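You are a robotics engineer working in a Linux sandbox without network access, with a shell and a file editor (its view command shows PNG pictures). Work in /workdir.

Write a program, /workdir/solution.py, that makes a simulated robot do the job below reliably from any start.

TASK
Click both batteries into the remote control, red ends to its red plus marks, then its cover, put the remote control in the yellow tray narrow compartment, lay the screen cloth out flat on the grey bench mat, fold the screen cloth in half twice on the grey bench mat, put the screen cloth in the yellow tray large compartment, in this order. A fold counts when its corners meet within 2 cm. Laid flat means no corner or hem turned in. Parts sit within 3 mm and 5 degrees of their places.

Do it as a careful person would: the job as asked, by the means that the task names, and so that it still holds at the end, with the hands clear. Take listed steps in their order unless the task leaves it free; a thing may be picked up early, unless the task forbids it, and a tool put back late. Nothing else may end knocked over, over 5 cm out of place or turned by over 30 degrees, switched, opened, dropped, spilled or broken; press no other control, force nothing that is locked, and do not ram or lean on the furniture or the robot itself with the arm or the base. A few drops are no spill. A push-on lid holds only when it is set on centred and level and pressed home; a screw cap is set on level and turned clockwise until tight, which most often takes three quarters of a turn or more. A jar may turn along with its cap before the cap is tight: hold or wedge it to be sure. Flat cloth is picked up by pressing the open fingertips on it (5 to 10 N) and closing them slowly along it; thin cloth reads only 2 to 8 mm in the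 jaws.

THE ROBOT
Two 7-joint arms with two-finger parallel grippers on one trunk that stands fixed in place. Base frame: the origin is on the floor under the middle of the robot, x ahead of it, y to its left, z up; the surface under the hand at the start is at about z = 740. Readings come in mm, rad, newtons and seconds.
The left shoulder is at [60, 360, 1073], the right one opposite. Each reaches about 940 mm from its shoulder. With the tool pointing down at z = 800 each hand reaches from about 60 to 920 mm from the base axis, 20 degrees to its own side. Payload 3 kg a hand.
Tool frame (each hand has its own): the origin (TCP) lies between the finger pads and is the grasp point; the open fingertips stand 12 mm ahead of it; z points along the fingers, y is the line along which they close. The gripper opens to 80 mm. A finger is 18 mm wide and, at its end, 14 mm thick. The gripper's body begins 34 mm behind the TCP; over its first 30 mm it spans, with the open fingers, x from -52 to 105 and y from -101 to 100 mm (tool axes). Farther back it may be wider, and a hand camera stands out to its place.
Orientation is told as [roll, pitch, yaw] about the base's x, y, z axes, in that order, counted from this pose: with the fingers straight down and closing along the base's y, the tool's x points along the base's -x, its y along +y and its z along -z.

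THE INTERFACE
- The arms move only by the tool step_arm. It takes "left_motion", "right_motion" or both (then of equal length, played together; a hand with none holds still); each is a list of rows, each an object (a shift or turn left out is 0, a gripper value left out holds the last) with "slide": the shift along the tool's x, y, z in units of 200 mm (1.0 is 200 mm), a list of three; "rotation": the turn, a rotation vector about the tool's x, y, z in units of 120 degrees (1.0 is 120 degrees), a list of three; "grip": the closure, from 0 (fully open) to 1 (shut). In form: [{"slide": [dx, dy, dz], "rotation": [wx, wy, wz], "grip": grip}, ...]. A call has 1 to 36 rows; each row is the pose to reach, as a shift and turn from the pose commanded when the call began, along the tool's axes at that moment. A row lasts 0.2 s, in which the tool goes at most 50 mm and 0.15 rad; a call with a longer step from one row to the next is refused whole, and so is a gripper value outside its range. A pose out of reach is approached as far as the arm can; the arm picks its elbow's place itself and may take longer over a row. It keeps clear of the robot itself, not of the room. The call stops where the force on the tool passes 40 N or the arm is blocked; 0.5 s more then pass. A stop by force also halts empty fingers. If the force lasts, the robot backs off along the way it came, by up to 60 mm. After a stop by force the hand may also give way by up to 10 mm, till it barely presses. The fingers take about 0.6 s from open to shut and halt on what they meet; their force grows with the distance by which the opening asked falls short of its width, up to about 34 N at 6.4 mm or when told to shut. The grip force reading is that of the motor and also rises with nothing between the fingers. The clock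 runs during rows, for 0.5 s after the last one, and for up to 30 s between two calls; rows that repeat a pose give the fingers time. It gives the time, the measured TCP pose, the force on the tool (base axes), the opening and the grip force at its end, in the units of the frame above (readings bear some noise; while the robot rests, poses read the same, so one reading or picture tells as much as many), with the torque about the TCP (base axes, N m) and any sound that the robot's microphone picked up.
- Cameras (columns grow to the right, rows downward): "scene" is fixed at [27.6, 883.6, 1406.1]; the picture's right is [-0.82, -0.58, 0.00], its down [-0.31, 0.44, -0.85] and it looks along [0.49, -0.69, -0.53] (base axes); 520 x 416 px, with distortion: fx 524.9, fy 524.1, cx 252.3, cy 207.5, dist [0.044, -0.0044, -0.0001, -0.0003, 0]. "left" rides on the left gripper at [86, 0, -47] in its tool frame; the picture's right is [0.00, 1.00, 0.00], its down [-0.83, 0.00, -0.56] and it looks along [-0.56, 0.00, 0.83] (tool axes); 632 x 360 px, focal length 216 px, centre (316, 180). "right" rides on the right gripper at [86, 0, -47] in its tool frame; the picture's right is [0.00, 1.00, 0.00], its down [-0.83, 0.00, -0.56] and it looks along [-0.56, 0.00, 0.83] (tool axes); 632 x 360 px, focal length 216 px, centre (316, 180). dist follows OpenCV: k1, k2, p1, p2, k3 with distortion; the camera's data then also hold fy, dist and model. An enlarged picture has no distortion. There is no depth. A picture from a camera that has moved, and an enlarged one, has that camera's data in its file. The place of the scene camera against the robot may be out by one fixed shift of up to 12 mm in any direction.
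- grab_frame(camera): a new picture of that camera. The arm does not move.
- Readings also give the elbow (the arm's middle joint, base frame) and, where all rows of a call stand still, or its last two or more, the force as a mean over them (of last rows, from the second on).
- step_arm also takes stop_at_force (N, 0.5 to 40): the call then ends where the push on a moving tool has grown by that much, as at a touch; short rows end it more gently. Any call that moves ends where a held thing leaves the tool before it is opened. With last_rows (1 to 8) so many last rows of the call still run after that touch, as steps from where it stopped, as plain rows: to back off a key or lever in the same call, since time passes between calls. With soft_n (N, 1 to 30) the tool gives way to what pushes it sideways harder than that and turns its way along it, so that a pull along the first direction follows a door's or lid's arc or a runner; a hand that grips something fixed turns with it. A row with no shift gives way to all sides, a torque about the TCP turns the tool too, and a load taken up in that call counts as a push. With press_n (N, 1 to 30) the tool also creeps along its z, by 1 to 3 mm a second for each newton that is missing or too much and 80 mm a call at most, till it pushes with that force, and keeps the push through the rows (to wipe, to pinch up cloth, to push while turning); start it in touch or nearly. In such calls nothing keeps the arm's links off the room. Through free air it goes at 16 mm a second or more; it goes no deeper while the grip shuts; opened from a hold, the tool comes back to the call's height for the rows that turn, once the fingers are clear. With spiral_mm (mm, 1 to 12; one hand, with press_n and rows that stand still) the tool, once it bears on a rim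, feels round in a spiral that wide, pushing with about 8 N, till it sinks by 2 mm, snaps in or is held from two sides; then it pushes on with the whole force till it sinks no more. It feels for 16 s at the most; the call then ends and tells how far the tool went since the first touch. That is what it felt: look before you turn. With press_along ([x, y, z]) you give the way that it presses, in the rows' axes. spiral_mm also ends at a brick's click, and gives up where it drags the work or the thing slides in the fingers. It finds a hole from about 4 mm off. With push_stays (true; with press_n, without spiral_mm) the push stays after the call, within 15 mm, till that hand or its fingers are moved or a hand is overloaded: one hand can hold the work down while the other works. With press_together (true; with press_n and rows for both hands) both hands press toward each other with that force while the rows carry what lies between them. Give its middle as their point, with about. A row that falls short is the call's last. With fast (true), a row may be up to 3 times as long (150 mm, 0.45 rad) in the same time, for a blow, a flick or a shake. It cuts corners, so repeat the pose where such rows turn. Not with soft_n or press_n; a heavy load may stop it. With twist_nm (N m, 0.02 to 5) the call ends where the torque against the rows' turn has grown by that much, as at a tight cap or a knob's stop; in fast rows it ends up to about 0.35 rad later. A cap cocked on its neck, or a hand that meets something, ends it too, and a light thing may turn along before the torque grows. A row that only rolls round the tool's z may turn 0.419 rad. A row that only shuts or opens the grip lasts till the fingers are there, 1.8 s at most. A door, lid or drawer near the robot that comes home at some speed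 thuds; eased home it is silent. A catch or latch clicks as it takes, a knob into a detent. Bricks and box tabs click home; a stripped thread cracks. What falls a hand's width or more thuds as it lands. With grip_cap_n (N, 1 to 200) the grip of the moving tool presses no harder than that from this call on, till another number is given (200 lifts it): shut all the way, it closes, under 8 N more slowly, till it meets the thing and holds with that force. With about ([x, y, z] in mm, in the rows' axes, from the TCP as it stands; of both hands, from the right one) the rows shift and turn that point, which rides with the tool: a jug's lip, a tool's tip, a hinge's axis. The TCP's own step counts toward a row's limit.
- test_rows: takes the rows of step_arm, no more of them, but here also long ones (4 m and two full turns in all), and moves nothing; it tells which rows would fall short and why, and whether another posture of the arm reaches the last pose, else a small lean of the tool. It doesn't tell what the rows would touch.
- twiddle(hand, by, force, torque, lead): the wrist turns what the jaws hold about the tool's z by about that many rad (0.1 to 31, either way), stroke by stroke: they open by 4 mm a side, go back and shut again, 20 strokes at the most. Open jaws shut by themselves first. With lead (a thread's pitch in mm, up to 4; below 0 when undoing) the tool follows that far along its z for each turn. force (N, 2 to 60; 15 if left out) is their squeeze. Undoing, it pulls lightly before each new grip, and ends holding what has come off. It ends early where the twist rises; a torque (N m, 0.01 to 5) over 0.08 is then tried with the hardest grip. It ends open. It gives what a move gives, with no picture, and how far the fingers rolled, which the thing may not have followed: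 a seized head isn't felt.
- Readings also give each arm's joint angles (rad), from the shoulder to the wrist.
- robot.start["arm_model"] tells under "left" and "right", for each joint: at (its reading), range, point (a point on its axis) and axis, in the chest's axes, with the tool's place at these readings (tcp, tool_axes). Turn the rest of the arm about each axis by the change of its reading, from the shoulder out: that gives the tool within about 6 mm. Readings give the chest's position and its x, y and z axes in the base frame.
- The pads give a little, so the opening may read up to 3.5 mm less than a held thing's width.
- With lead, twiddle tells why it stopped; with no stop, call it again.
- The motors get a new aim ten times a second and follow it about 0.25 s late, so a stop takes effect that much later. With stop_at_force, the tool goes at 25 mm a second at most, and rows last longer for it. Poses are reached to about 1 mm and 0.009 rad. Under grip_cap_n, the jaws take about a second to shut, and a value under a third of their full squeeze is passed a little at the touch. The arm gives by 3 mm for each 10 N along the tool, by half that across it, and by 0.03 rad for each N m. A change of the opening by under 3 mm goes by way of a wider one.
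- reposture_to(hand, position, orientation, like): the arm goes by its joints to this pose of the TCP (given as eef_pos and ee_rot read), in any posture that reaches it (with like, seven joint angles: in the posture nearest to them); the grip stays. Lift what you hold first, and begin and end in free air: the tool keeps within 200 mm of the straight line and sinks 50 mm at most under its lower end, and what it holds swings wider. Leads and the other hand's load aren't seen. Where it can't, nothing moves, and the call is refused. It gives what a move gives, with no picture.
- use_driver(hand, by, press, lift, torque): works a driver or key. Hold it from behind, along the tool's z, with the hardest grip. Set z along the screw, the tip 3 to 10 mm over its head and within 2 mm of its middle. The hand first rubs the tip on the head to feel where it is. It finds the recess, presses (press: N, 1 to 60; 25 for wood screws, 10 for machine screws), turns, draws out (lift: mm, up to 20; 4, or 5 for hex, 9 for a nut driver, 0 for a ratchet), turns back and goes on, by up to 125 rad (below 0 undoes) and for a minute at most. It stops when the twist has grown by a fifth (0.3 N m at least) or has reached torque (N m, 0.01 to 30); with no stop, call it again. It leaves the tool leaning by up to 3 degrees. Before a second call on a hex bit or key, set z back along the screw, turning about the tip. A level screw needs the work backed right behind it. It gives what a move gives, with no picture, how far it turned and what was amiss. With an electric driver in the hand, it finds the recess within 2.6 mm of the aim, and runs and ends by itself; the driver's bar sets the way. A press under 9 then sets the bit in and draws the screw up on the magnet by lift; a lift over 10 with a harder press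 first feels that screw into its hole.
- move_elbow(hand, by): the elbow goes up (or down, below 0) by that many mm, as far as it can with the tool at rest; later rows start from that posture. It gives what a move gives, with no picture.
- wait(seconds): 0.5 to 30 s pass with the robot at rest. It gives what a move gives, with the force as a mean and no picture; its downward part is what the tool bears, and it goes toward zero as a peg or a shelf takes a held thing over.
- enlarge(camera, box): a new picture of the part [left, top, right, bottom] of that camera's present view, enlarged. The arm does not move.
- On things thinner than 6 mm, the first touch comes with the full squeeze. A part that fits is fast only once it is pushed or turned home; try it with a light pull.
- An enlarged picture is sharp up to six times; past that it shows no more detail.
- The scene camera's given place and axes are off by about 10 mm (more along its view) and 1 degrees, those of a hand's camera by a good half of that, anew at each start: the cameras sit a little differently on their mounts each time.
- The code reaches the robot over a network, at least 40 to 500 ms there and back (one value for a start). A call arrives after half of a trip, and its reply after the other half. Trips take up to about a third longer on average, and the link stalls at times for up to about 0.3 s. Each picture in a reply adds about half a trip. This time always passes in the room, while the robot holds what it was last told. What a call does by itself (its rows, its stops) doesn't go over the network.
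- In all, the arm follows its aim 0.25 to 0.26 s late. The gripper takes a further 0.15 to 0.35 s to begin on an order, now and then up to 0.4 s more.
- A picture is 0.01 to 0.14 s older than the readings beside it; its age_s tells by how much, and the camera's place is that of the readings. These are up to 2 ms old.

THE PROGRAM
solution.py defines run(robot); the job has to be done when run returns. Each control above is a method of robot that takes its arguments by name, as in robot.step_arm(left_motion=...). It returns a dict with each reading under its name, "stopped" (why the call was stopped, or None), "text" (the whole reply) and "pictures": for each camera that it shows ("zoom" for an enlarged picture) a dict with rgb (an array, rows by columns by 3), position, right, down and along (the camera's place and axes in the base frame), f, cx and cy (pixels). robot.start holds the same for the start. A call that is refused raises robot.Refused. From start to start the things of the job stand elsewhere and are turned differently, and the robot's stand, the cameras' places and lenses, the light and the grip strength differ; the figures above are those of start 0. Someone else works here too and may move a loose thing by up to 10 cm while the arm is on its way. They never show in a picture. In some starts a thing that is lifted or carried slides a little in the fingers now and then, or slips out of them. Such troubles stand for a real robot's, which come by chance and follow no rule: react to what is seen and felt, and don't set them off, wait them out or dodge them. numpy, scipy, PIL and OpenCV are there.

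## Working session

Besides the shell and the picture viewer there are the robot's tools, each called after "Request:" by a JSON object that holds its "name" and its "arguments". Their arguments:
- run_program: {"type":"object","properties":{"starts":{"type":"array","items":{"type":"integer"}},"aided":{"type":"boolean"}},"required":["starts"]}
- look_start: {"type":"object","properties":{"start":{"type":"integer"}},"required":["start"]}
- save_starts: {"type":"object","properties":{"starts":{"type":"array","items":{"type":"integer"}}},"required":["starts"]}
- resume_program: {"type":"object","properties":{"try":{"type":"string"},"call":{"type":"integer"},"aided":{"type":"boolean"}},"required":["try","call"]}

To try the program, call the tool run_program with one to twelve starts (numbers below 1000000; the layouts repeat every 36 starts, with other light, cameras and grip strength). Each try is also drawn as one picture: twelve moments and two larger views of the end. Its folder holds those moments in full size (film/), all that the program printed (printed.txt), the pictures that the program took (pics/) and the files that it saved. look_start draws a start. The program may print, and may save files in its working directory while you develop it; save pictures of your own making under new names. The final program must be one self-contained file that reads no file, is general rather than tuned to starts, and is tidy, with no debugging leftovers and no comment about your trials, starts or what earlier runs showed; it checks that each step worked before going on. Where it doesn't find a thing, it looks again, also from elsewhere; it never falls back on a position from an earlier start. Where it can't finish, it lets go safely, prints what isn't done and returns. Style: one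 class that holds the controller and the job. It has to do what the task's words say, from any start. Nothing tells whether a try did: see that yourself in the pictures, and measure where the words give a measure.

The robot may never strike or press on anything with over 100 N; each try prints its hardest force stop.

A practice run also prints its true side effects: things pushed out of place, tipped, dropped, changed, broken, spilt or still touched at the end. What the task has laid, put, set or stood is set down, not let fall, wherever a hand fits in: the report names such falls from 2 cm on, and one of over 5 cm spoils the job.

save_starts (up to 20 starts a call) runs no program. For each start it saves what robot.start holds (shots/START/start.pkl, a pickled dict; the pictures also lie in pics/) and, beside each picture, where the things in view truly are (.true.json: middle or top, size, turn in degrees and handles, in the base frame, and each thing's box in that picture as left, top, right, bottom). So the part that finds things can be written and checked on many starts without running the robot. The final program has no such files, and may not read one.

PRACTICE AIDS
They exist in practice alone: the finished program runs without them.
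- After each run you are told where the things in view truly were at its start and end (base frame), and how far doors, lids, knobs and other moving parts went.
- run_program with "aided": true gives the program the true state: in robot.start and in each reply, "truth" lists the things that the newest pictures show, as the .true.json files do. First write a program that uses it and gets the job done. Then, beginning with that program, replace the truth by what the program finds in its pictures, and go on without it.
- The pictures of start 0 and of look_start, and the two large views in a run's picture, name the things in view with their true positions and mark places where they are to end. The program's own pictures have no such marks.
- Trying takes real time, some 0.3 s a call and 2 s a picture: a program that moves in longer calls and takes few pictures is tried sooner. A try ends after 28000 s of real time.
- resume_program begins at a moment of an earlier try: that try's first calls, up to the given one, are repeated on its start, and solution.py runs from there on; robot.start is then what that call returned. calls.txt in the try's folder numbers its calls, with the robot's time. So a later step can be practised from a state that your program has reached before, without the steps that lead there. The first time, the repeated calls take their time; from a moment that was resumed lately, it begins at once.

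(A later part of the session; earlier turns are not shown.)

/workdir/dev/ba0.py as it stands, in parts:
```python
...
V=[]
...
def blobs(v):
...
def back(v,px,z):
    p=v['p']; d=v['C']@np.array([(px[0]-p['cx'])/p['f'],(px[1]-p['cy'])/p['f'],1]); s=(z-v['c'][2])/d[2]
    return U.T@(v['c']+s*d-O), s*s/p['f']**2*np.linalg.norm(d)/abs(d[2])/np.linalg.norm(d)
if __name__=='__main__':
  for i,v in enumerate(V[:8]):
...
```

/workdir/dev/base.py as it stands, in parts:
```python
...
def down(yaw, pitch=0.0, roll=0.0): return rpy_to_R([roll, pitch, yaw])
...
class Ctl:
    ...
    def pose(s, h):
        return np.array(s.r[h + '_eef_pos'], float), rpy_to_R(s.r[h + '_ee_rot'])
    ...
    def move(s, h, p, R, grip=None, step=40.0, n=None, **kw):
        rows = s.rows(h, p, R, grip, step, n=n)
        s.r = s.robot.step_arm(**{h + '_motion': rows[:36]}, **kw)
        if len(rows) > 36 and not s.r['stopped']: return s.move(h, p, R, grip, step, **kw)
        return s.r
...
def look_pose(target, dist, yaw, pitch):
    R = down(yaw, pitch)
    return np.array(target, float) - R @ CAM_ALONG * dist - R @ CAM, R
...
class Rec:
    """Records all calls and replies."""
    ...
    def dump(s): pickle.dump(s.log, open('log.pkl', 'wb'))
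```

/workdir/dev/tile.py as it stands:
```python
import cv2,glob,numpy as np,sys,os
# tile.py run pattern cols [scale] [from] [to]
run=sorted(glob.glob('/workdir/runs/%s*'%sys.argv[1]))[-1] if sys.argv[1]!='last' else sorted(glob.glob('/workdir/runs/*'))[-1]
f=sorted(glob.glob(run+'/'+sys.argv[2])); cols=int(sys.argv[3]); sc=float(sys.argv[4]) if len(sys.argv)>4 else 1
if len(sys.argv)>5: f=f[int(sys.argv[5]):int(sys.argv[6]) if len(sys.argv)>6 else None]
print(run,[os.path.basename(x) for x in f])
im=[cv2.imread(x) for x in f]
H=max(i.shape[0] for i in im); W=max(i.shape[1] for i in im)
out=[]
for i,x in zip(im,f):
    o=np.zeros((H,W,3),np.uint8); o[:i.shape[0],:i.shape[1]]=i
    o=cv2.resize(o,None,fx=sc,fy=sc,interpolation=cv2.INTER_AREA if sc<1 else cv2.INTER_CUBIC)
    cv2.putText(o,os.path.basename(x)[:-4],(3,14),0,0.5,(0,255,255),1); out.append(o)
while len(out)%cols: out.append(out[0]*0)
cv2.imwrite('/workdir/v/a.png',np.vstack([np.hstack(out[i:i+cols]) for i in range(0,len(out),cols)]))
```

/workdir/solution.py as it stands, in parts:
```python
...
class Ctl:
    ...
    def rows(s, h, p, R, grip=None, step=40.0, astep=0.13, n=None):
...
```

```bash
cd /workdir && cat > dev/ba1.py <<'E'
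import sys; sys.path.insert(0,'dev')
from ba0 import *
M=np.array([[-5,9.2,775],[-5,-9.2,775],[-33,9.2,757],[-33,-9.2,757],[-47.5,9.2,757],[-47.5,-9.2,757],[-54.8,9.2,757],[-54.8,-9.2,757],[-68,8.3,757],[-68,-10.1,757]],float)
A=[41,41,10,10,23,23,23,23,2.7,2.7]
obs=[]
for i,v in enumerate(V):
    B=[(k,c,back(v,c,775 if k=='r' else 757)[0][:2],a*back(v,c,757)[1]) for k,c,a in blobs(v)]
    best=(0,None)
    for k,c,q,a in B:
        for j in range(len(M)):
            off=q-M[j,:2]
            if np.linalg.norm(off)>12: continue
            m=[]
            for jj in range(len(M)):
                cand=[(np.linalg.norm(b[2]-off-M[jj,:2]),b[1]) for b in B if (b[0]=='r')==(jj<2) and 0.85<b[3]/A[jj]<1.3]
                if cand and min(x[0] for x in cand)<2.2: m.append((i,jj,min(cand,key=lambda x:x[0])[1]))
            if len(m)>best[0]: best=(len(m),m)
    if best[0]>=2: obs+=best[1]
print(len(obs))
C0=np.array([[0,1,0],[-.8272,0,-.5619],[-.5619,0,.8272]]).T
def campose(v,x,mode):
    if mode=='cam': C,c=v['C'],v['c']
    else: C,c=v['R']@C0,v['t']+v['R']@np.array([85.7,0,-46.6])
    return C@Rot.from_rotvec(x[3:6]/1000).as_matrix(), c+C@x[:3]
def res(x,mode):
    P=x[7:].reshape(-1,3)@U.T+O; o=[]
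    for i,j,px in obs:
        v=V[i]; C,c=campose(v,x,mode); q=C.T@(P[j]-c); p=v['p']
        o+=list((q[:2]/q[2]*p['f']*(1+x[6]/1000)+[p['cx'],p['cy']]-px)*q[2]/p['f'])
    return np.array(o+[x[6]*0.01])
for mode in ('tcp','cam'):
    s=least_squares(res,np.r_[np.zeros(7),M.ravel()],args=(mode,),loss='soft_l1',f_scale=0.2)
    r=res(s.x,mode)[:-1].reshape(-1,2)
    print(mode,'rms mm',np.sqrt((r**2).mean()),s.x[:7],C0@s.x[:3]); print(s.x[7:].reshape(-1,3).T)
    print(np.array([r[[k for k,o in enumerate(obs) if o[0]==i]].mean(0) for i in sorted({o[0] for o in obs})]).T)
X=s.x
E
python3 dev/ba1.py
```

```text
109
tcp rms mm 0.10359652125774745 [-3.54 -3.1   3.44  7.89 -2.87 17.4  -6.41] [ 0.64 -3.54  4.59]
[[ -6.12  -6.12 -33.8  -33.82 -47.88 -47.86 -54.95 -54.93 -67.81 -67.78]
 [  9.8   -7.96   8.92  -8.89   8.78  -9.13   8.76  -9.14   8.17  -9.62]
 [775.06 775.14 757.26 757.38 757.24 757.31 757.24 757.3  757.39 757.29]]
[[ 0.03  0.02  0.08  0.12 -0.13 -0.07  0.06  0.03  0.03 -0.1  -0.01 -0.2   0.16  0.01  0.17 -0.14]
 [-0.05  0.02 -0.01 -0.16 -0.   -0.09  0.02 -0.01 -0.    0.04  0.14 -0.06  0.01  0.15 -0.18 -0.01]]
cam rms mm 0.12535728333046567 [-3.41 -4.86  4.07  1.7  -3.85 11.35 -6.5 ] [ 1.73 -3.41  6.1 ]
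[[ -5.62  -5.48 -33.35 -33.18 -47.4  -47.26 -54.49 -54.35 -67.31 -67.21]
 [  9.93  -7.97   8.71  -9.08   8.53  -9.44   8.46  -9.5    7.66 -10.1 ]
 [773.82 773.76 756.41 756.33 756.13 756.25 756.13 756.23 756.3  756.25]]
[[-0.04 -0.02 -0.15  0.03  0.16  0.15 -0.04 -0.01 -0.09 -0.03  0.26  0.08 -0.07 -0.13 -0.07 -0.25]
 [ 0.02  0.08  0.03  0.03  0.11  0.03  0.02  0.24 -0.08 -0.19 -0.02 -0.15  0.06 -0.13  0.06  0.08]]
```

```bash
cd /workdir && cat > dev/ba2.py <<'E'
import sys; sys.path.insert(0,'dev')
exec(open('dev/ba1.py').read().split("for mode in ('tcp','cam')")[0])
X=least_squares(res,np.r_[np.zeros(7),M.ravel()],args=('tcp',),loss='soft_l1',f_scale=0.2).x
def proj(v,P):
    C,c=campose(v,X,'tcp'); q=(P@U.T+O-c)@C; p=v['p']
    return q[...,:2]/q[...,2:]*p['f']*(1+X[6]/1000)+[p['cx'],p['cy']]
def ortho(v,z,x0=-92,x1=-8,y0=-27,y1=27,k=8):
    xs,ys=np.meshgrid(np.arange(x0,x1,1/k),np.arange(y1,y0,-1/k))
    px=proj(v,np.dstack([xs,ys,np.full_like(xs,z)])).astype(np.float32)
    return cv2.remap(v['p']['rgb'],px[...,0],px[...,1],cv2.INTER_CUBIC)
def tri(pts):
    return least_squares(lambda P:np.concatenate([proj(V[i],P)-px for i,px in pts]),[-50,0,765.]).x
if __name__=='__main__':
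    # gradient-consistency per height along wall tops
    ims=[]
    for z in (765,767,769,771):
        o=np.mean([ortho(V[i],z).astype(np.float32) for i in (3,5,7,11,13,15,1,9)],0)
        o=np.clip((o-40)*3,0,255).astype(np.uint8); cv2.putText(o,str(z),(5,20),0,.6,(255,255,0),2)
        for x in range(-90,-8,10): cv2.line(o,((x+92)*8,420),((x+92)*8,432),(255,0,0)); cv2.putText(o,str(x),((x+92)*8+2,428),0,.4,(255,0,0))
        for y in range(-20,21,10): cv2.line(o,(0,(27-y)*8),(12,(27-y)*8),(255,0,0))
        ims.append(o[:,:,::-1])
    cv2.imwrite('v/a.png',np.vstack([np.hstack(ims[:2]),np.hstack(ims[2:])]))
E
python3 dev/ba2.py
```

```text
109
```

View /workdir/v/a.png

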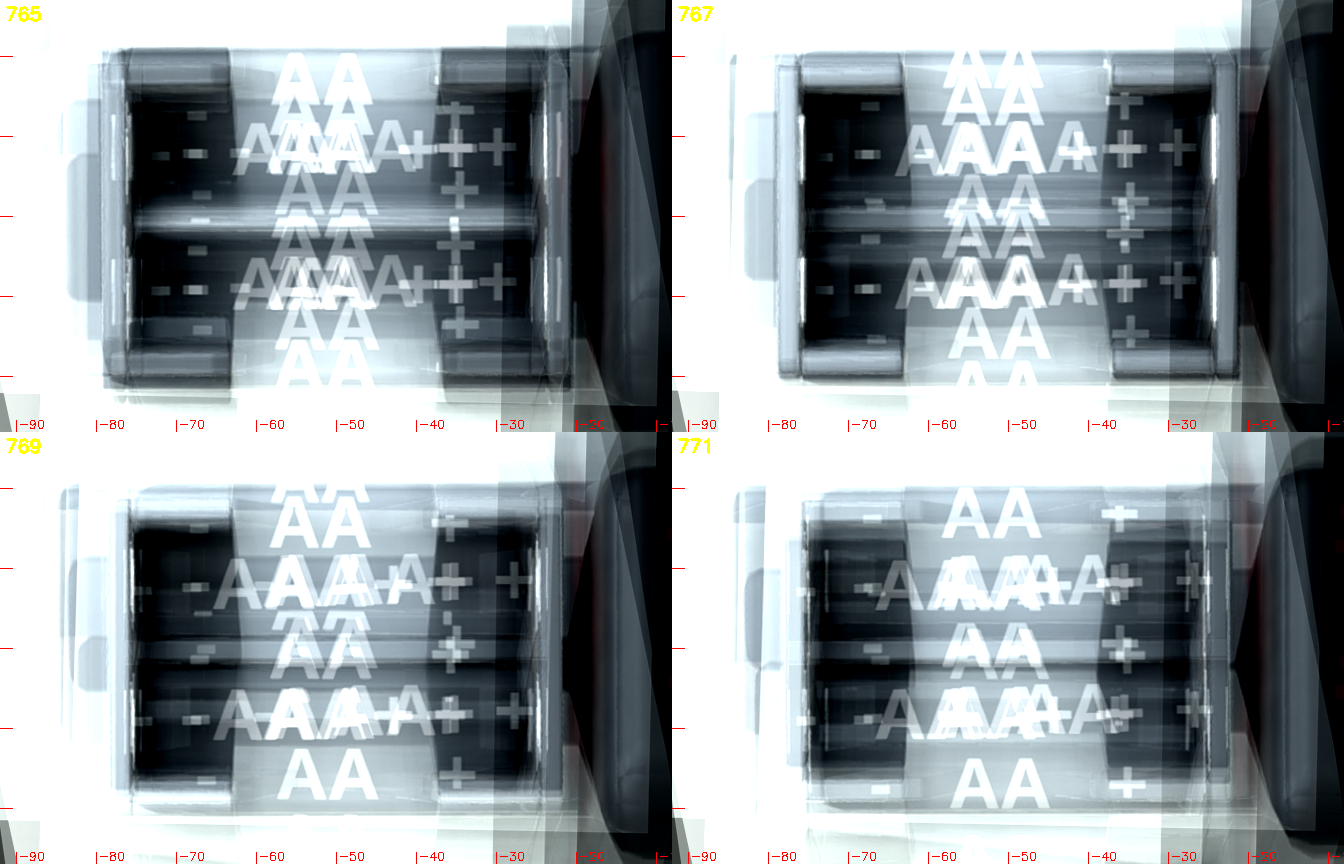

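```bash
cd /workdir && cat >> dev/base.py <<'E'
def fine(c, h, p, R, n=3, tol=0.25, **kw):
    for i in range(n):
        c.move(h, p, R, **kw)
        p1, R1 = c.pose(h); e = p1 - p; w = Rot.from_matrix(R1 @ R.T).as_rotvec()
        print('   err', e.round(1), (w * 1000).round(0))
        if np.linalg.norm(e) < tol and np.linalg.norm(w) < .006: break
def grip(c, h, g, n=1, **kw):
    c.r = c.robot.step_arm(**{h + '_motion': [{'grip': g}] * n}, **kw)
def extra(r):
    return [l for l in r['text'].split('\n') if not any(l.startswith(k) for k in ('left_', 'right_', 'chest', 'time_s', 'right joints', 'left joints'))]
def show(c, h, tag=''):
    r = c.r
    print(tag, 't', r['time_s'], r[h + '_eef_pos'], r[h + '_ee_rot'], 'F', r[h + '_wrist_force'], 'M', r[h + '_moment'], 'open', r[h + '_opening'], r[h + '_grip_force'], 'stop', r['stopped'], extra(r))
E
cat > dev/e1.py <<'E'
def run(robot):
    robot = Rec(robot)
    c = Ctl(robot); h = 'right'
    ry = np.radians(68); u = np.array([np.cos(ry), np.sin(ry), 0]); v = np.array([-u[1], u[0], 0]); Z = np.array([0, 0, 1.])
    bay = np.array([470, -135, 0.]) - 50 * u
    c.move('left', *look_pose(bay + 770 * Z, 330, ry + np.pi - 2*np.pi, -0.65)); show(c, 'left')
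    def obs(): robot.enlarge(camera='left', box=[263, 150, 369, 210])
    def tr(r): print([(t['name'][-7:], t['centre'], t['yaw'], t['tilt']) for t in r['truth'] if t['name'] in ('battery', 'battery cover', 'remote control', 'remote board')])
    for b, flip, side in (([552, -103.], 0, 1), ([586, -117.], 1, -1)):
        b = np.array(b + [0]); yaw = ry - np.pi * flip
        c.move(h, b + 800 * Z, down(yaw), grip=0.65)
        fine(c, h, b + 780 * Z, down(yaw))
        fine(c, h, b + 763.5 * Z, down(yaw))
        grip(c, h, 1.0); show(c, h, 'grip')
        c.move(h, b + 810 * Z, down(yaw)); show(c, h, 'lift')
        tr(robot.enlarge(camera=h, box=[216, 203, 416, 317]))
        s = bay + side * 9 * v
        c.move(h, s + 810 * Z, down(ry))
        fine(c, h, s + 790 * Z, down(ry))
        tr(robot.enlarge(camera=h, box=[216, 203, 416, 317]))
        c.move(h, s + 770 * Z, down(ry), step=2, stop_at_force=4); show(c, h, 'down')
        obs()
        grip(c, h, 0.72); show(c, h, 'open')
        c.move(h, s + 800 * Z, down(ry)); grip(c, h, 1)
        tr(robot.enlarge(camera=h, box=[216, 183, 416, 297]))
        c.move(h, s + 775 * Z, down(ry), step=2, stop_at_force=4); show(c, h, 'touch')
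        for k in range(4):
            c.move(h, c.pose(h)[0] - 1.5 * Z, down(ry), step=1); show(c, h, 'press')
        c.move(h, s + 810 * Z, down(ry))
        tr(robot.enlarge(camera=h, box=[216, 163, 416, 277]))
    robot.dump()
E
cat dev/base.py dev/e1.py > solution.py
```

```text
(no output)
```

Request:
{"name": "run_program", "arguments": {"starts": [13], "aided": true}}

```text
start 13: the program crashed; ended at 1008 s after 1030 calls; force stops 0; side effects: remote cell is still touched; picture: runs/008_start13/film.png
truly, at the start (base frame, mm): remote control middle [470.0, -135.0, 761.0], turned 68.0 degrees; battery middle [552.0, -103.0, 755.0], turned 68.0 degrees; battery middle [586.0, -117.0, 755.0], turned -112.0 degrees; battery cover middle [528.0, -212.0, 757.0], turned 62.0 degrees; yellow tray narrow compartment top [614.0, 436.0, 744.0], turned -83.0 degrees; screen cloth middle [511.0, 128.0, 753.0], its own corners [[430.0, -6.0, 741.0], [631.0, 56.0, 741.0], [588.0, 249.0, 744.0], [378.0, 189.0, 742.0]], 43% lying open; grey bench mat top [480.0, 111.0, 740.0], turned 0.0 degrees; yellow tray large compartment top [462.0, 418.0, 744.0], turned -83.0 degrees; remote board middle [509.0, -151.0, 745.0], turned -22.0 degrees; red loom middle [570.0, -436.0, 743.0]; yellow tray middle [506.0, 423.0, 752.0], turned -83.0 degrees; yellow loom middle [670.0, -436.0, 743.0]; red plug middle [547.0, -518.0, 745.0], turned -85.0 degrees; red plug middle [593.0, -518.0, 745.0], turned -95.0 degrees; yellow plug middle [647.0, -518.0, 745.0], turned -76.0 degrees; yellow plug middle [693.0, -518.0, 745.0], turned -109.0 degrees
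truly, at the end (base frame, mm): remote control middle [470.0, -134.0, 761.0], turned 68.0 degrees; battery middle [444.0, -177.0, 765.0], turned 68.0 degrees; battery middle [564.0, -131.0, 800.0], turned -141.0 degrees; battery cover middle [528.0, -212.0, 757.0], turned 62.0 degrees; yellow tray narrow compartment top [614.0, 436.0, 744.0], turned -83.0 degrees; screen cloth middle [511.0, 128.0, 753.0], its own corners [[430.0, -6.0, 741.0], [631.0, 56.0, 741.0], [588.0, 249.0, 744.0], [378.0, 189.0, 742.0]], 43% lying open; grey bench mat top [480.0, 111.0, 740.0], turned 0.0 degrees; yellow tray large compartment top [462.0, 418.0, 744.0], turned -83.0 degrees; remote board middle [509.0, -151.0, 745.0], turned -22.0 degrees; red loom middle [570.0, -436.0, 743.0]; yellow loom middle [670.0, -436.0, 743.0]; red plug middle [547.0, -518.0, 745.0], turned -85.0 degrees; red plug middle [593.0, -518.0, 745.0], turned -95.0 degrees; yellow plug middle [647.0, -518.0, 745.0], turned -76.0 degrees; yellow plug middle [693.0, -518.0, 745.0], turned -109.0 degrees; yellow tray middle [506.0, 423.0, 752.0], turned -83.0 degrees
^^^^^^^^^^^^^^^^^^^^^^^
  File "solution.py", line 30, in move
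    if len(rows) > 36 and not s.r['stopped']: return s.move(h, p, R, grip, step, **kw)
                                                     ~~~~~~^^^^^^^^^^^^^^^^^^^^^^^^^^^
  File "solution.py", line 30, in move
    if len(rows) > 36 and not s.r['stopped']: return s.move(h, p, R, grip, step, **kw)
                                                     ~~~~~~^^^^^^^^^^^^^^^^^^^^^^^^^^^
  File "solution.py", line 30, in move
    if len(rows) > 36 and not s.r['stopped']: return s.move(h, p, R, grip, step, **kw)
                                                     ~~~~~~^^^^^^^^^^^^^^^^^^^^^^^^^^^
  [Previous line repeated 983 more times]
  File "solution.py", line 29, in move
    s.r = s.robot.step_arm(**{h + '_motion': rows[:36]}, **kw)
          ~~~~~~~~~~~~~~~~^^^^^^^^^^^^^^^^^^^^^^^^^^^^^^^^^^^^
  File "solution.py", line 46, in g
    t = time.time(); r = f(**kw); s.log.append((n, kw, r)); s.last_dt = time.time() - t; return r
                         ~^^^^^^
    ~~~~~~~~~^^^^^^^^^^^^^^^^^^^^^^^^^^^^^^^^^^^^^^^^^^^^^^^^^^^^^^^^^^^^^^^^^^^^^^^^^^^^^^^^^^^^
    for chunk in iterable:
                 ^^^^^^^^
    yield from _iterencode_dict(o, _current_indent_level)
    yield from chunks
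    yield from chunks
    yield from chunks
    yield from chunks
    yield buf + _floatstr(value)
                ~~~~~~~~~^^^^^^^
RecursionError: maximum recursion depth exceeded
```

```bash
cd /workdir && cat runs/008*/printed.txt | cut -c1-260; python3 dev/tile.py last 'pics/*zoom.png' 2
```

```text
 t 3.8 [532.8, 19.4, 890.9] [-0.005, -0.653, -1.958] F [0.0, 0.3, 0.0] M [0.01, -0.01, 0.01] open 80.1 0.1 stop None []
   err [ 1.9 -0.6 -0.3] [ 1. -4. -1.]
   err [-0.1  0.3 -0.4] [ 1. -4. -1.]
   err [-0.1  0.4  0.6] [ 1. -4. -2.]
   err [ 0.5 -0.6  0.4] [-4.  9. -2.]
   err [-0.6  1.   0.4] [ 0. -4. -2.]
   err [-0.8 -0.1  0.4] [3. 2. 5.]
grip t 12.2 [551.4, -103.5, 763.6] [0.003, -0.002, 1.192] F [-0.2, -0.6, 0.4] M [0.01, -0.03, 0.0] open 12.9 40.1 stop None []
lift t 13.3 [551.7, -102.0, 809.1] [0.002, -0.002, 1.187] F [-0.5, -0.6, -0.5] M [-0.01, -0.01, -0.02] open 12.9 39.8 stop None []
[('control', [470.0, -135.0, 761.0], 68.0, 0), ('battery', [552.0, -101.0, 801.0], 68.0, 12), ('battery', [586.0, -117.0, 755.0], -112.0, 6), ('y cover', [528.0, -212.0, 757.0], 62.0, 0), ('e board', [509.0, -151.0, 745.0], -22.0, 0)]
   err [ 1.1 -0.7  0.8] [-3. -3. -2.]
   err [ 0.2 -0.2 -0.6] [2. 5. 7.]
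   err [-0.1  0.9  0.4] [-3. -1. -2.]
[('control', [470.0, -135.0, 761.0], 68.0, 0), ('battery', [443.0, -176.0, 782.0], 68.0, 11), ('battery', [586.0, -117.0, 755.0], -112.0, 6), ('y cover', [528.0, -212.0, 757.0], 62.0, 0), ('e board', [509.0, -151.0, 745.0], -22.0, 0)]
down t 19.7 [443.1, -178.0, 776.7] [-0.004, -0.007, 1.185] F [0.1, 0.1, -0.9] M [-0.03, 0.03, -0.04] open 12.9 39.6 stop stopped in row 10 (right hand): the force on the tool changed by as much as was asked; the commanded pose now lies on the row's line, as fa
open t 21.0 [443.2, -177.9, 776.6] [-0.004, -0.007, 1.185] F [0.2, -0.8, -0.6] M [-0.04, 0.0, 0.02] open 22.6 0.1 stop None []
[('control', [470.0, -134.0, 761.0], 68.0, 0), ('battery', [443.0, -177.0, 769.0], 68.0, 11), ('battery', [586.0, -117.0, 755.0], -112.0, 6), ('y cover', [528.0, -212.0, 757.0], 62.0, 0), ('e board', [509.0, -151.0, 745.0], -22.0, 0)]
touch t 25.3 [442.8, -178.5, 787.4] [-0.002, 0.002, 1.185] F [0.3, -0.3, 0.0] M [-0.06, 0.0, -0.02] open 0.0 31.4 stop stopped in row 9 (right hand): the force on the tool changed by as much as was asked; the commanded pose now lies on the row's line, as far a
press t 26.3 [442.2, -177.7, 786.8] [-0.003, 0.002, 1.185] F [0.5, -0.7, 2.0] M [0.04, -0.02, 0.03] open 0.0 31.2 stop None []
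press t 27.3 [442.3, -177.7, 786.5] [0.005, 0.0, 1.194] F [-1.4, -1.2, 5.2] M [0.03, -0.02, 0.02] open 0.0 30.5 stop None []
press t 28.2 [443.4, -178.1, 785.3] [0.005, 0.0, 1.185] F [-0.1, -1.4, 5.6] M [0.03, 0.01, 0.01] open 0.0 31.4 stop None []
press t 29.2 [443.3, -177.9, 783.5] [-0.005, 0.0, 1.185] F [-1.3, -2.4, 5.4] M [-0.03, 0.0, -0.04] open 0.0 30.6 stop None ['heard: snap']
[('control', [470.0, -134.0, 761.0], 68.0, 0), ('battery', [443.0, -177.0, 765.0], 68.0, 27), ('battery', [586.0, -117.0, 755.0], -112.0, 6), ('y cover', [528.0, -212.0, 757.0], 62.0, 0), ('e board', [509.0, -151.0, 745.0], -22.0, 0)]
   err [-0.4 -0.1  0.4] [1. 4. 9.]
   err [ 0.3 -0.3 -0.3] [ 1.  3. -0.]
   err [-1.1  0.7 -0.3] [-4. -4. -0.]
   err [0.3 0.  0.5] [ 7. -2. -0.]
   err [ 0.2 -0.6 -0.9] [-1.  5. -2.]
   err [-0.4  0.   0.3] [-6. -5. -1.]
grip t 42.0 [586.1, -116.8, 764.0] [0.007, -0.004, -1.954] F [0.3, 0.4, -0.1] M [0.0, 0.04, -0.01] open 12.7 40.2 stop None []
lift t 43.0 [585.7, -118.7, 809.7] [-0.004, 0.002, -1.955] F [-0.1, -0.6, -0.5] M [0.01, 0.01, 0.01] open 12.7 39.7 stop None []
[('control', [470.0, -134.0, 761.0], 68.0, 0), ('battery', [444.0, -177.0, 765.0], 68.0, 27), ('battery', [586.0, -118.0, 801.0], -112.0, 7), ('y cover', [528.0, -212.0, 757.0], 62.0, 0), ('e board', [509.0, -151.0, 745.0], -22.0, 0)]
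   err [106.6  56.3  20.9] [-2.000e+00 -7.000e+00  2.651e+03]
   err [106.6  56.3  20.9] [-2.000e+00 -7.000e+00  2.651e+03]
   err [106.6  56.3  20.9] [-2.000e+00 -7.000e+00  2.651e+03]
[('control', [470.0, -134.0, 761.0], 68.0, 0), ('battery', [444.0, -177.0, 765.0], 68.0, 27), ('battery', [566.0, -128.0, 802.0], -140.0, 7), ('y cover', [528.0, -212.0, 757.0], 62.0, 0), ('e board', [509.0, -151.0, 745.0], -22.0, 0)]
Traceback (most recent call last):
  File "solution.py", line 82, in run
    c.move(h, s + 770 * Z, down(ry), step=2, stop_at_force=4); show(c, h, 'down')
    ~~~~~~^^^^^^^^^^^^^^^^^^^^^^^^^^^^^^^^^^^^^^^^^^^^^^^^^^^
  File "solution.py", line 30, in move
    if len(rows) > 36 and not s.r['stopped']: return s.move(h, p, R, grip, step, **kw)
                                                     ~~~~~~^^^^^^^^^^^^^^^^^^^^^^^^^^^
  File "solution.py", line 30, in move
    if len(rows) > 36 and not s.r['stopped']: return s.move(h, p, R, grip, step, **kw)
                                                     ~~~~~~^^^^^^^^^^^^^^^^^^^^^^^^^^^
  File "solution.py", line 30, in move
    if len(rows) > 36 and not s.r['stopped']: return s.move(h, p, R, grip, step, **kw)
                                                     ~~~~~~^^^^^^^^^^^^^^^^^^^^^^^^^^^
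  File "solution.py", line 29, in move
    s.r = s.robot.step_arm(**{h + '_motion': rows[:36]}, **kw)
          ~~~~~~~~~~~~~~~~^^^^^^^^^^^^^^^^^^^^^^^^^^^^^^^^^^^^
  File "solution.py", line 46, in g
    t = time.time(); r = f(**kw); s.log.append((n, kw, r)); s.last_dt = time.time() - t; return r
                         ~^^^^^^
RecursionError: maximum recursion depth exceeded
/workdir/runs/008_start13 ['013_zoom.png', '018_zoom.png', '021_zoom.png', '025_zoom.png', '033_zoom.png', '045_zoom.png', '051_zoom.png']
```

View /workdir/v/a.png

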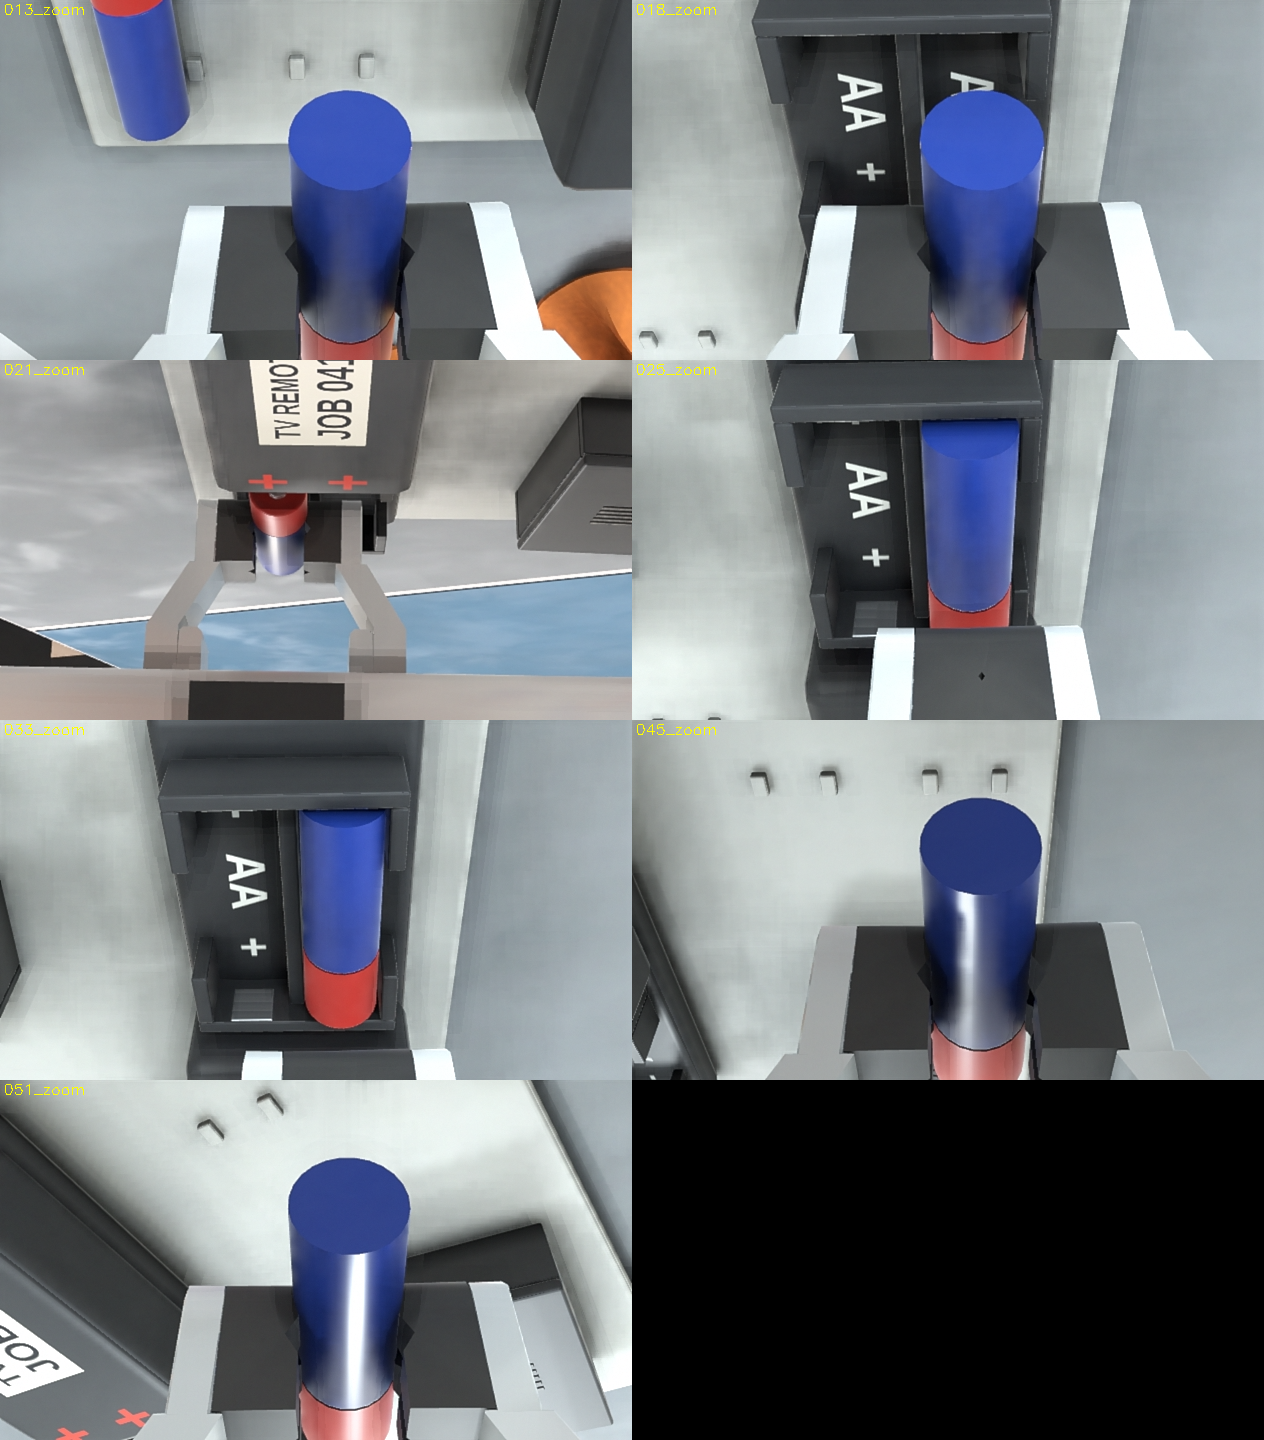

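```bash
cd /workdir
cat > dev/mot.py <<'E'
import numpy as np, cv2, pickle, time
from scipy.spatial.transform import Rotation as Rot

TOOL_DOWN = np.diag([-1.0, 1.0, -1.0])
Z = np.array([0, 0, 1.0])
CAM = np.array([86, 0, -47.]); CAM_ALONG = np.array([-0.5615, 0, 0.8275])
def rot_of(rpy): return Rot.from_euler('xyz', rpy).as_matrix() @ TOOL_DOWN
def wrap(a, mid=0.0): return (a - mid + np.pi) % (2 * np.pi) - np.pi + mid
def P(xy, z, yaw=0.0, pitch=0.0, roll=0.0): return np.array([xy[0], xy[1], z, roll, pitch, yaw], float)
def look_pose(target, dist, yaw, pitch):
    R = rot_of([0, pitch, yaw])
    return np.r_[np.array(target, float) - R @ CAM_ALONG * dist - R @ CAM, 0, pitch, yaw]
def thing(r, name): return [x for x in r['truth'] if x['name'] == name]
def extra(r):
    return [l for l in r['text'].split('\n') if not any(l.startswith(k) for k in ('left_', 'right_', 'chest', 'time_s', 'right joints', 'left joints'))]
class Rec:
    def __init__(s, robot): s._r = robot; s.start = robot.start; s.Refused = robot.Refused; s.log = [('start', {}, robot.start)]
    def __getattr__(s, n):
        f = getattr(s._r, n)
        def g(**kw):
            t = time.time(); r = f(**kw); s.log.append((n, kw, r)); s.last_dt = time.time() - t; return r
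        return g
    def dump(s): pickle.dump(s.log, open('log.pkl', 'wb'))
class Ctl:
    def __init__(s, robot):
        s.robot = robot; s.r = robot.start
        if 'left_eef_pos' not in s.r: s.r = robot.wait(seconds=0.5)
        s.cmd = {}
        for h in ('left', 'right'):
            s.cmd[h] = np.zeros(6); s.cmd[h][5] = (-1 if h == 'right' else 1) * s.r[h + '_joint angles'][6]
            s.cmd[h] = s.pose(h)
    def pose(s, h):
        p = np.r_[s.r[h + '_eef_pos'], s.r[h + '_ee_rot']]; p[5] = wrap(p[5], s.cmd[h][5]); return p
    def play(s, paths, grips=None, **kw):
        n = len(next(iter(paths.values()))); i = 0
        while i < n:
            k = min(36, n - i)
            while k > 1 and any(np.abs(p[i + k - 1][3:] - s.cmd[h][3:]).sum() > 2.9 for h, p in paths.items()): k -= 1
            args = {}
            for h, path in paths.items():
                R = rot_of(s.cmd[h][3:]); rows = []
                for j in range(i, i + k):
                    p = path[j]
                    row = {'slide': list(R.T @ (p[:3] - s.cmd[h][:3]) / 200), 'rotation': list(Rot.from_matrix(R.T @ rot_of(p[3:])).as_rotvec() / np.radians(120))}
                    if grips and h in grips: row['grip'] = float(np.broadcast_to(grips[h], n)[j])
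                    rows.append(row)
                args[h + '_motion'] = rows
            s.r = s.robot.step_arm(**args, **kw); ok = True
            for h, path in paths.items():
                s.cmd[h] = np.array(path[i + k - 1]); m = s.pose(h); e = m - s.cmd[h]
                if s.r['stopped'] or 'press_n' in kw or np.abs(e[:3]).max() > 5 or np.abs(e[3:]).max() > .05: s.cmd[h] = m
                if 'out of reach' in s.r['text']: ok = False; print('REACH', extra(s.r))
            if s.r['stopped'] or not ok: return False
            i += k
        return True
    def move(s, step=45, grip=None, rows=1, left=None, right=None, **kw):
        T = {h: np.atleast_2d(t) for h, t in (('left', left), ('right', right)) if t is not None}
        paths = {h: [] for h in T}; last = {h: s.cmd[h] for h in T}
        for j in range(len(next(iter(T.values())))):
            n = max(rows, max(int(np.ceil(max(np.linalg.norm(T[h][j, :3] - last[h][:3]) / step, np.linalg.norm(T[h][j, 3:] - last[h][3:]) / .135))) for h in T))
            for h in T:
                paths[h] += list(np.linspace(last[h], T[h][j], n + 1)[1:]); last[h] = T[h][j]
        return s.play(paths, None if grip is None else {h: grip for h in T}, **kw)
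    def grip(s, hands, values, **kw):
        values = np.atleast_1d(values)
        return s.play({h: [s.cmd[h]] * len(values) for h in hands}, {h: values for h in hands}, **kw)
    def show(s, h, tag=''):
        r = s.r
        print(tag, h[0], 't', r['time_s'], r[h + '_eef_pos'], r[h + '_ee_rot'], 'F', r[h + '_wrist_force'], 'open', r[h + '_opening'], r[h + '_grip_force'], [x[:150] for x in extra(r)], 'dt %.1f' % getattr(s.robot, 'last_dt', 0))
    def scene(s, centre=(500, 90, 760), half=300):
        p = s.robot.grab_frame(camera='scene') if not hasattr(s, 'sc') else None
        if p: s.sc = p['pictures']['scene']
        p = s.sc; q = np.array([p['right'], p['down'], p['along']]) @ (np.array(centre) - p['position'])
        u = q[:2] / q[2] * p['f'] + [p['cx'], p['cy']]; w = half / q[2] * p['f']
        r = s.robot.enlarge(camera='scene', box=[int(max(0, u[0] - w)), int(max(0, u[1] - w * .8)), int(min(520, u[0] + w)), int(min(416, u[1] + w * .8))])
        c = thing(r, 'screen cloth') if 'truth' in r else []
        if c: print('  cloth', {k: v for k, v in c[0].items() if k not in ('name', 'corners')}); s.cloth = c[0]
        return r
E
cat > dev/e2.py <<'E'
def run(robot):
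    robot = Rec(robot); c = Ctl(robot); B = ('left', 'right')
    c.scene()
    K = np.array(c.cloth['own_corners'])[:, :2]; mid = K.mean(0)
    c.move(left=look_pose([*mid, 750], 330, 0, .595)); robot.enlarge(camera='left', box=[116, 66, 516, 294])
    def drag(iL, iR, tL, tR):
        K = np.array(c.cloth['own_corners'])[:, :2]; mid = K.mean(0)
        a = {h: K[i] + 28 * (mid - K[i]) / np.linalg.norm(mid - K[i]) for h, i in (('left', iL), ('right', iR))}
        yaw = {'left': -np.pi / 2, 'right': np.pi / 2}
        c.move(left=P(a['left'], 830, yaw['left']), right=P(a['right'], 830, yaw['right']), grip=1)
        for h in B:
            c.move(**{h: P(a[h], 765, yaw[h])})
            c.move(**{h: P(a[h], 745, yaw[h])}, step=3, stop_at_force=3); c.show(h, 'touch')
        z = {h: c.cmd[h][2] for h in B}
        c.move(left=P(tL, z['left'], yaw['left']), right=P(tR, z['right'], yaw['right']), step=10, press_n=4)
        for h in B: c.show(h, 'drag')
        c.scene()
        c.move(**{h: c.cmd[h] + [0, 0, 90, 0, 0, 0] for h in B})
        c.scene()
    m = np.array([500, 125])
    drag(3, 0, m + [-128, 128], m + [-128, -128])
    drag(2, 1, m + [128, 128], m + [128, -128])
    robot.dump()
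E
cat dev/mot.py dev/e2.py > solution.py
```

```text
(no output)
```

Request:
{"name": "run_program", "arguments": {"starts": [13], "aided": true}}

```text
start 13: the program ran to its end; ended at 26 s after 22 calls; force stops 0; side effects: none; picture: runs/009_start13/film.png
truly, at the start (base frame, mm): remote control middle [470.0, -135.0, 761.0], turned 68.0 degrees; battery middle [552.0, -103.0, 755.0], turned 68.0 degrees; battery middle [586.0, -117.0, 755.0], turned -112.0 degrees; battery cover middle [528.0, -212.0, 757.0], turned 62.0 degrees; yellow tray narrow compartment top [614.0, 436.0, 744.0], turned -83.0 degrees; screen cloth middle [511.0, 128.0, 753.0], its own corners [[430.0, -6.0, 741.0], [631.0, 56.0, 741.0], [588.0, 249.0, 744.0], [378.0, 189.0, 742.0]], 43% lying open; grey bench mat top [480.0, 111.0, 740.0], turned 0.0 degrees; yellow tray large compartment top [462.0, 418.0, 744.0], turned -83.0 degrees; remote board middle [509.0, -151.0, 745.0], turned -22.0 degrees; red loom middle [570.0, -436.0, 743.0]; yellow tray middle [506.0, 423.0, 752.0], turned -83.0 degrees; yellow loom middle [670.0, -436.0, 743.0]; red plug middle [547.0, -518.0, 745.0], turned -85.0 degrees; red plug middle [593.0, -518.0, 745.0], turned -95.0 degrees; yellow plug middle [647.0, -518.0, 745.0], turned -76.0 degrees; yellow plug middle [693.0, -518.0, 745.0], turned -109.0 degrees
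truly, at the end (base frame, mm): remote control middle [470.0, -135.0, 761.0], turned 68.0 degrees; battery middle [552.0, -103.0, 755.0], turned 68.0 degrees; battery middle [586.0, -117.0, 755.0], turned -112.0 degrees; battery cover middle [528.0, -212.0, 757.0], turned 62.0 degrees; yellow tray narrow compartment top [614.0, 436.0, 744.0], turned -83.0 degrees; screen cloth middle [500.0, 129.0, 747.0], its own corners [[345.0, -22.0, 741.0], [653.0, -16.0, 741.0], [648.0, 272.0, 743.0], [350.0, 270.0, 742.0]], 84% lying open; grey bench mat top [480.0, 111.0, 740.0], turned 0.0 degrees; yellow tray large compartment top [462.0, 418.0, 744.0], turned -83.0 degrees; remote board middle [509.0, -151.0, 745.0], turned -22.0 degrees; yellow tray middle [506.0, 423.0, 752.0], turned -83.0 degrees; screening can middle [700.0, 607.0, 778.0], turned -90.0 degrees; control knob middle [595.0, 610.0, 756.0], turned -40.0 degrees; pilot bulb middle [550.0, 610.0, 765.0], turned -90.0 degrees; fuse cap middle [647.0, 620.0, 761.0], turned -90.0 degrees; control knob middle [597.0, 655.0, 756.0], turned -125.0 degrees; screening can middle [700.0, 655.0, 778.0], turned -90.0 degrees
  cloth {'centre': [511.0, 128.0, 753.0], 'top_z': 788.0, 'own_corners': [[430.0, -6.0, 741.0], [631.0, 56.0, 741.0], [588.0, 249.0, 744.0], [378.0, 189.0, 742.0]], 'lies_open': 0.43}
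touch l t 7.9 [403.5, 175.2, 754.1] [0.002, 0.002, -1.571] F [1.0, 0.2, 2.4] open 0.2 30.0 ["stopped in row 6 (left hand): the force on the tool changed by as much as was asked; the commanded pose now lies on the row's line, as far along as th"] dt 4.2
touch r t 10.7 [445.1, 18.2, 754.2] [0.002, 0.002, 1.569] F [-0.1, -0.1, 1.2] open 0.1 27.8 ["stopped in row 6 (right hand): the force on the tool changed by as much as was asked; the commanded pose now lies on the row's line, as far along as t"] dt 5.6
drag l t 13.2 [372.0, 252.6, 754.0] [0.003, 0.002, -1.571] F [0.8, 0.2, 3.1] open 0.2 29.7 [] dt 10.4
drag r t 13.2 [372.9, -3.0, 753.9] [-0.002, 0.0, 1.568] F [2.3, 0.2, 4.5] open 0.1 27.1 [] dt 10.4
  cloth {'centre': [485.0, 141.0, 750.0], 'top_z': 789.0, 'own_corners': [[358.0, -27.0, 741.0], [631.0, 57.0, 741.0], [601.0, 250.0, 744.0], [348.0, 267.0, 742.0]], 'lies_open': 0.64}
  cloth {'centre': [486.0, 141.0, 750.0], 'top_z': 789.0, 'own_corners': [[353.0, -25.0, 741.0], [631.0, 58.0, 741.0], [601.0, 250.0, 744.0], [350.0, 270.0, 742.0]], 'lies_open': 0.63}
touch l t 19.5 [580.1, 230.8, 754.2] [0.0, -0.002, -1.571] F [0.0, 0.6, 1.7] open 0.2 30.0 ["stopped in row 5 (left hand): the force on the tool changed by as much as was asked; the commanded pose now lies on the row's line, as far along as th"] dt 4.6
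touch r t 22.8 [606.2, 72.3, 754.2] [0.002, 0.002, 1.569] F [-0.3, 0.9, 0.4] open 0.1 27.7 ["stopped in row 5 (right hand): the force on the tool changed by as much as was asked; the commanded pose now lies on the row's line, as far along as t"] dt 5.7
drag l t 25.0 [627.7, 252.9, 754.1] [-0.002, -0.002, -1.571] F [-2.5, -0.7, 5.9] open 0.2 29.8 [] dt 9.5
drag r t 25.0 [628.5, -1.7, 754.0] [0.0, 0.0, 1.569] F [-0.9, 0.7, 4.0] open 0.1 27.4 [] dt 9.5
  cloth {'centre': [500.0, 129.0, 747.0], 'top_z': 771.0, 'own_corners': [[345.0, -22.0, 741.0], [654.0, -16.0, 741.0], [649.0, 272.0, 741.0], [350.0, 270.0, 742.0]], 'lies_open': 0.84}
  cloth {'centre': [500.0, 129.0, 747.0], 'top_z': 771.0, 'own_corners': [[345.0, -22.0, 741.0], [653.0, -16.0, 741.0], [648.0, 272.0, 743.0], [350.0, 270.0, 742.0]], 'lies_open': 0.84}
```

```bash
cd /workdir && cat $(ls -d runs/* | tail -1)/printed.txt | cut -c1-300; python3 dev/tile.py last 'pics/*zoom.png' 3
```

```text
  cloth {'centre': [511.0, 128.0, 753.0], 'top_z': 788.0, 'own_corners': [[430.0, -6.0, 741.0], [631.0, 56.0, 741.0], [588.0, 249.0, 744.0], [378.0, 189.0, 742.0]], 'lies_open': 0.43}
touch l t 7.9 [403.5, 175.2, 754.1] [0.002, 0.002, -1.571] F [1.0, 0.2, 2.4] open 0.2 30.0 ["stopped in row 6 (left hand): the force on the tool changed by as much as was asked; the commanded pose now lies on the row's line, as far along as th"] dt 4.2
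touch r t 10.7 [445.1, 18.2, 754.2] [0.002, 0.002, 1.569] F [-0.1, -0.1, 1.2] open 0.1 27.8 ["stopped in row 6 (right hand): the force on the tool changed by as much as was asked; the commanded pose now lies on the row's line, as far along as t"] dt 5.6
drag l t 13.2 [372.0, 252.6, 754.0] [0.003, 0.002, -1.571] F [0.8, 0.2, 3.1] open 0.2 29.7 [] dt 10.4
drag r t 13.2 [372.9, -3.0, 753.9] [-0.002, 0.0, 1.568] F [2.3, 0.2, 4.5] open 0.1 27.1 [] dt 10.4
  cloth {'centre': [485.0, 141.0, 750.0], 'top_z': 789.0, 'own_corners': [[358.0, -27.0, 741.0], [631.0, 57.0, 741.0], [601.0, 250.0, 744.0], [348.0, 267.0, 742.0]], 'lies_open': 0.64}
  cloth {'centre': [486.0, 141.0, 750.0], 'top_z': 789.0, 'own_corners': [[353.0, -25.0, 741.0], [631.0, 58.0, 741.0], [601.0, 250.0, 744.0], [350.0, 270.0, 742.0]], 'lies_open': 0.63}
touch l t 19.5 [580.1, 230.8, 754.2] [0.0, -0.002, -1.571] F [0.0, 0.6, 1.7] open 0.2 30.0 ["stopped in row 5 (left hand): the force on the tool changed by as much as was asked; the commanded pose now lies on the row's line, as far along as th"] dt 4.6
touch r t 22.8 [606.2, 72.3, 754.2] [0.002, 0.002, 1.569] F [-0.3, 0.9, 0.4] open 0.1 27.7 ["stopped in row 5 (right hand): the force on the tool changed by as much as was asked; the commanded pose now lies on the row's line, as far along as t"] dt 5.7
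drag l t 25.0 [627.7, 252.9, 754.1] [-0.002, -0.002, -1.571] F [-2.5, -0.7, 5.9] open 0.2 29.8 [] dt 9.5
drag r t 25.0 [628.5, -1.7, 754.0] [0.0, 0.0, 1.569] F [-0.9, 0.7, 4.0] open 0.1 27.4 [] dt 9.5
  cloth {'centre': [500.0, 129.0, 747.0], 'top_z': 771.0, 'own_corners': [[345.0, -22.0, 741.0], [654.0, -16.0, 741.0], [649.0, 272.0, 741.0], [350.0, 270.0, 742.0]], 'lies_open': 0.84}
  cloth {'centre': [500.0, 129.0, 747.0], 'top_z': 771.0, 'own_corners': [[345.0, -22.0, 741.0], [653.0, -16.0, 741.0], [648.0, 272.0, 743.0], [350.0, 270.0, 742.0]], 'lies_open': 0.84}
/workdir/runs/009_start13 ['002_zoom.png', '004_zoom.png', '013_zoom.png', '015_zoom.png', '024_zoom.png', '026_zoom.png']
```

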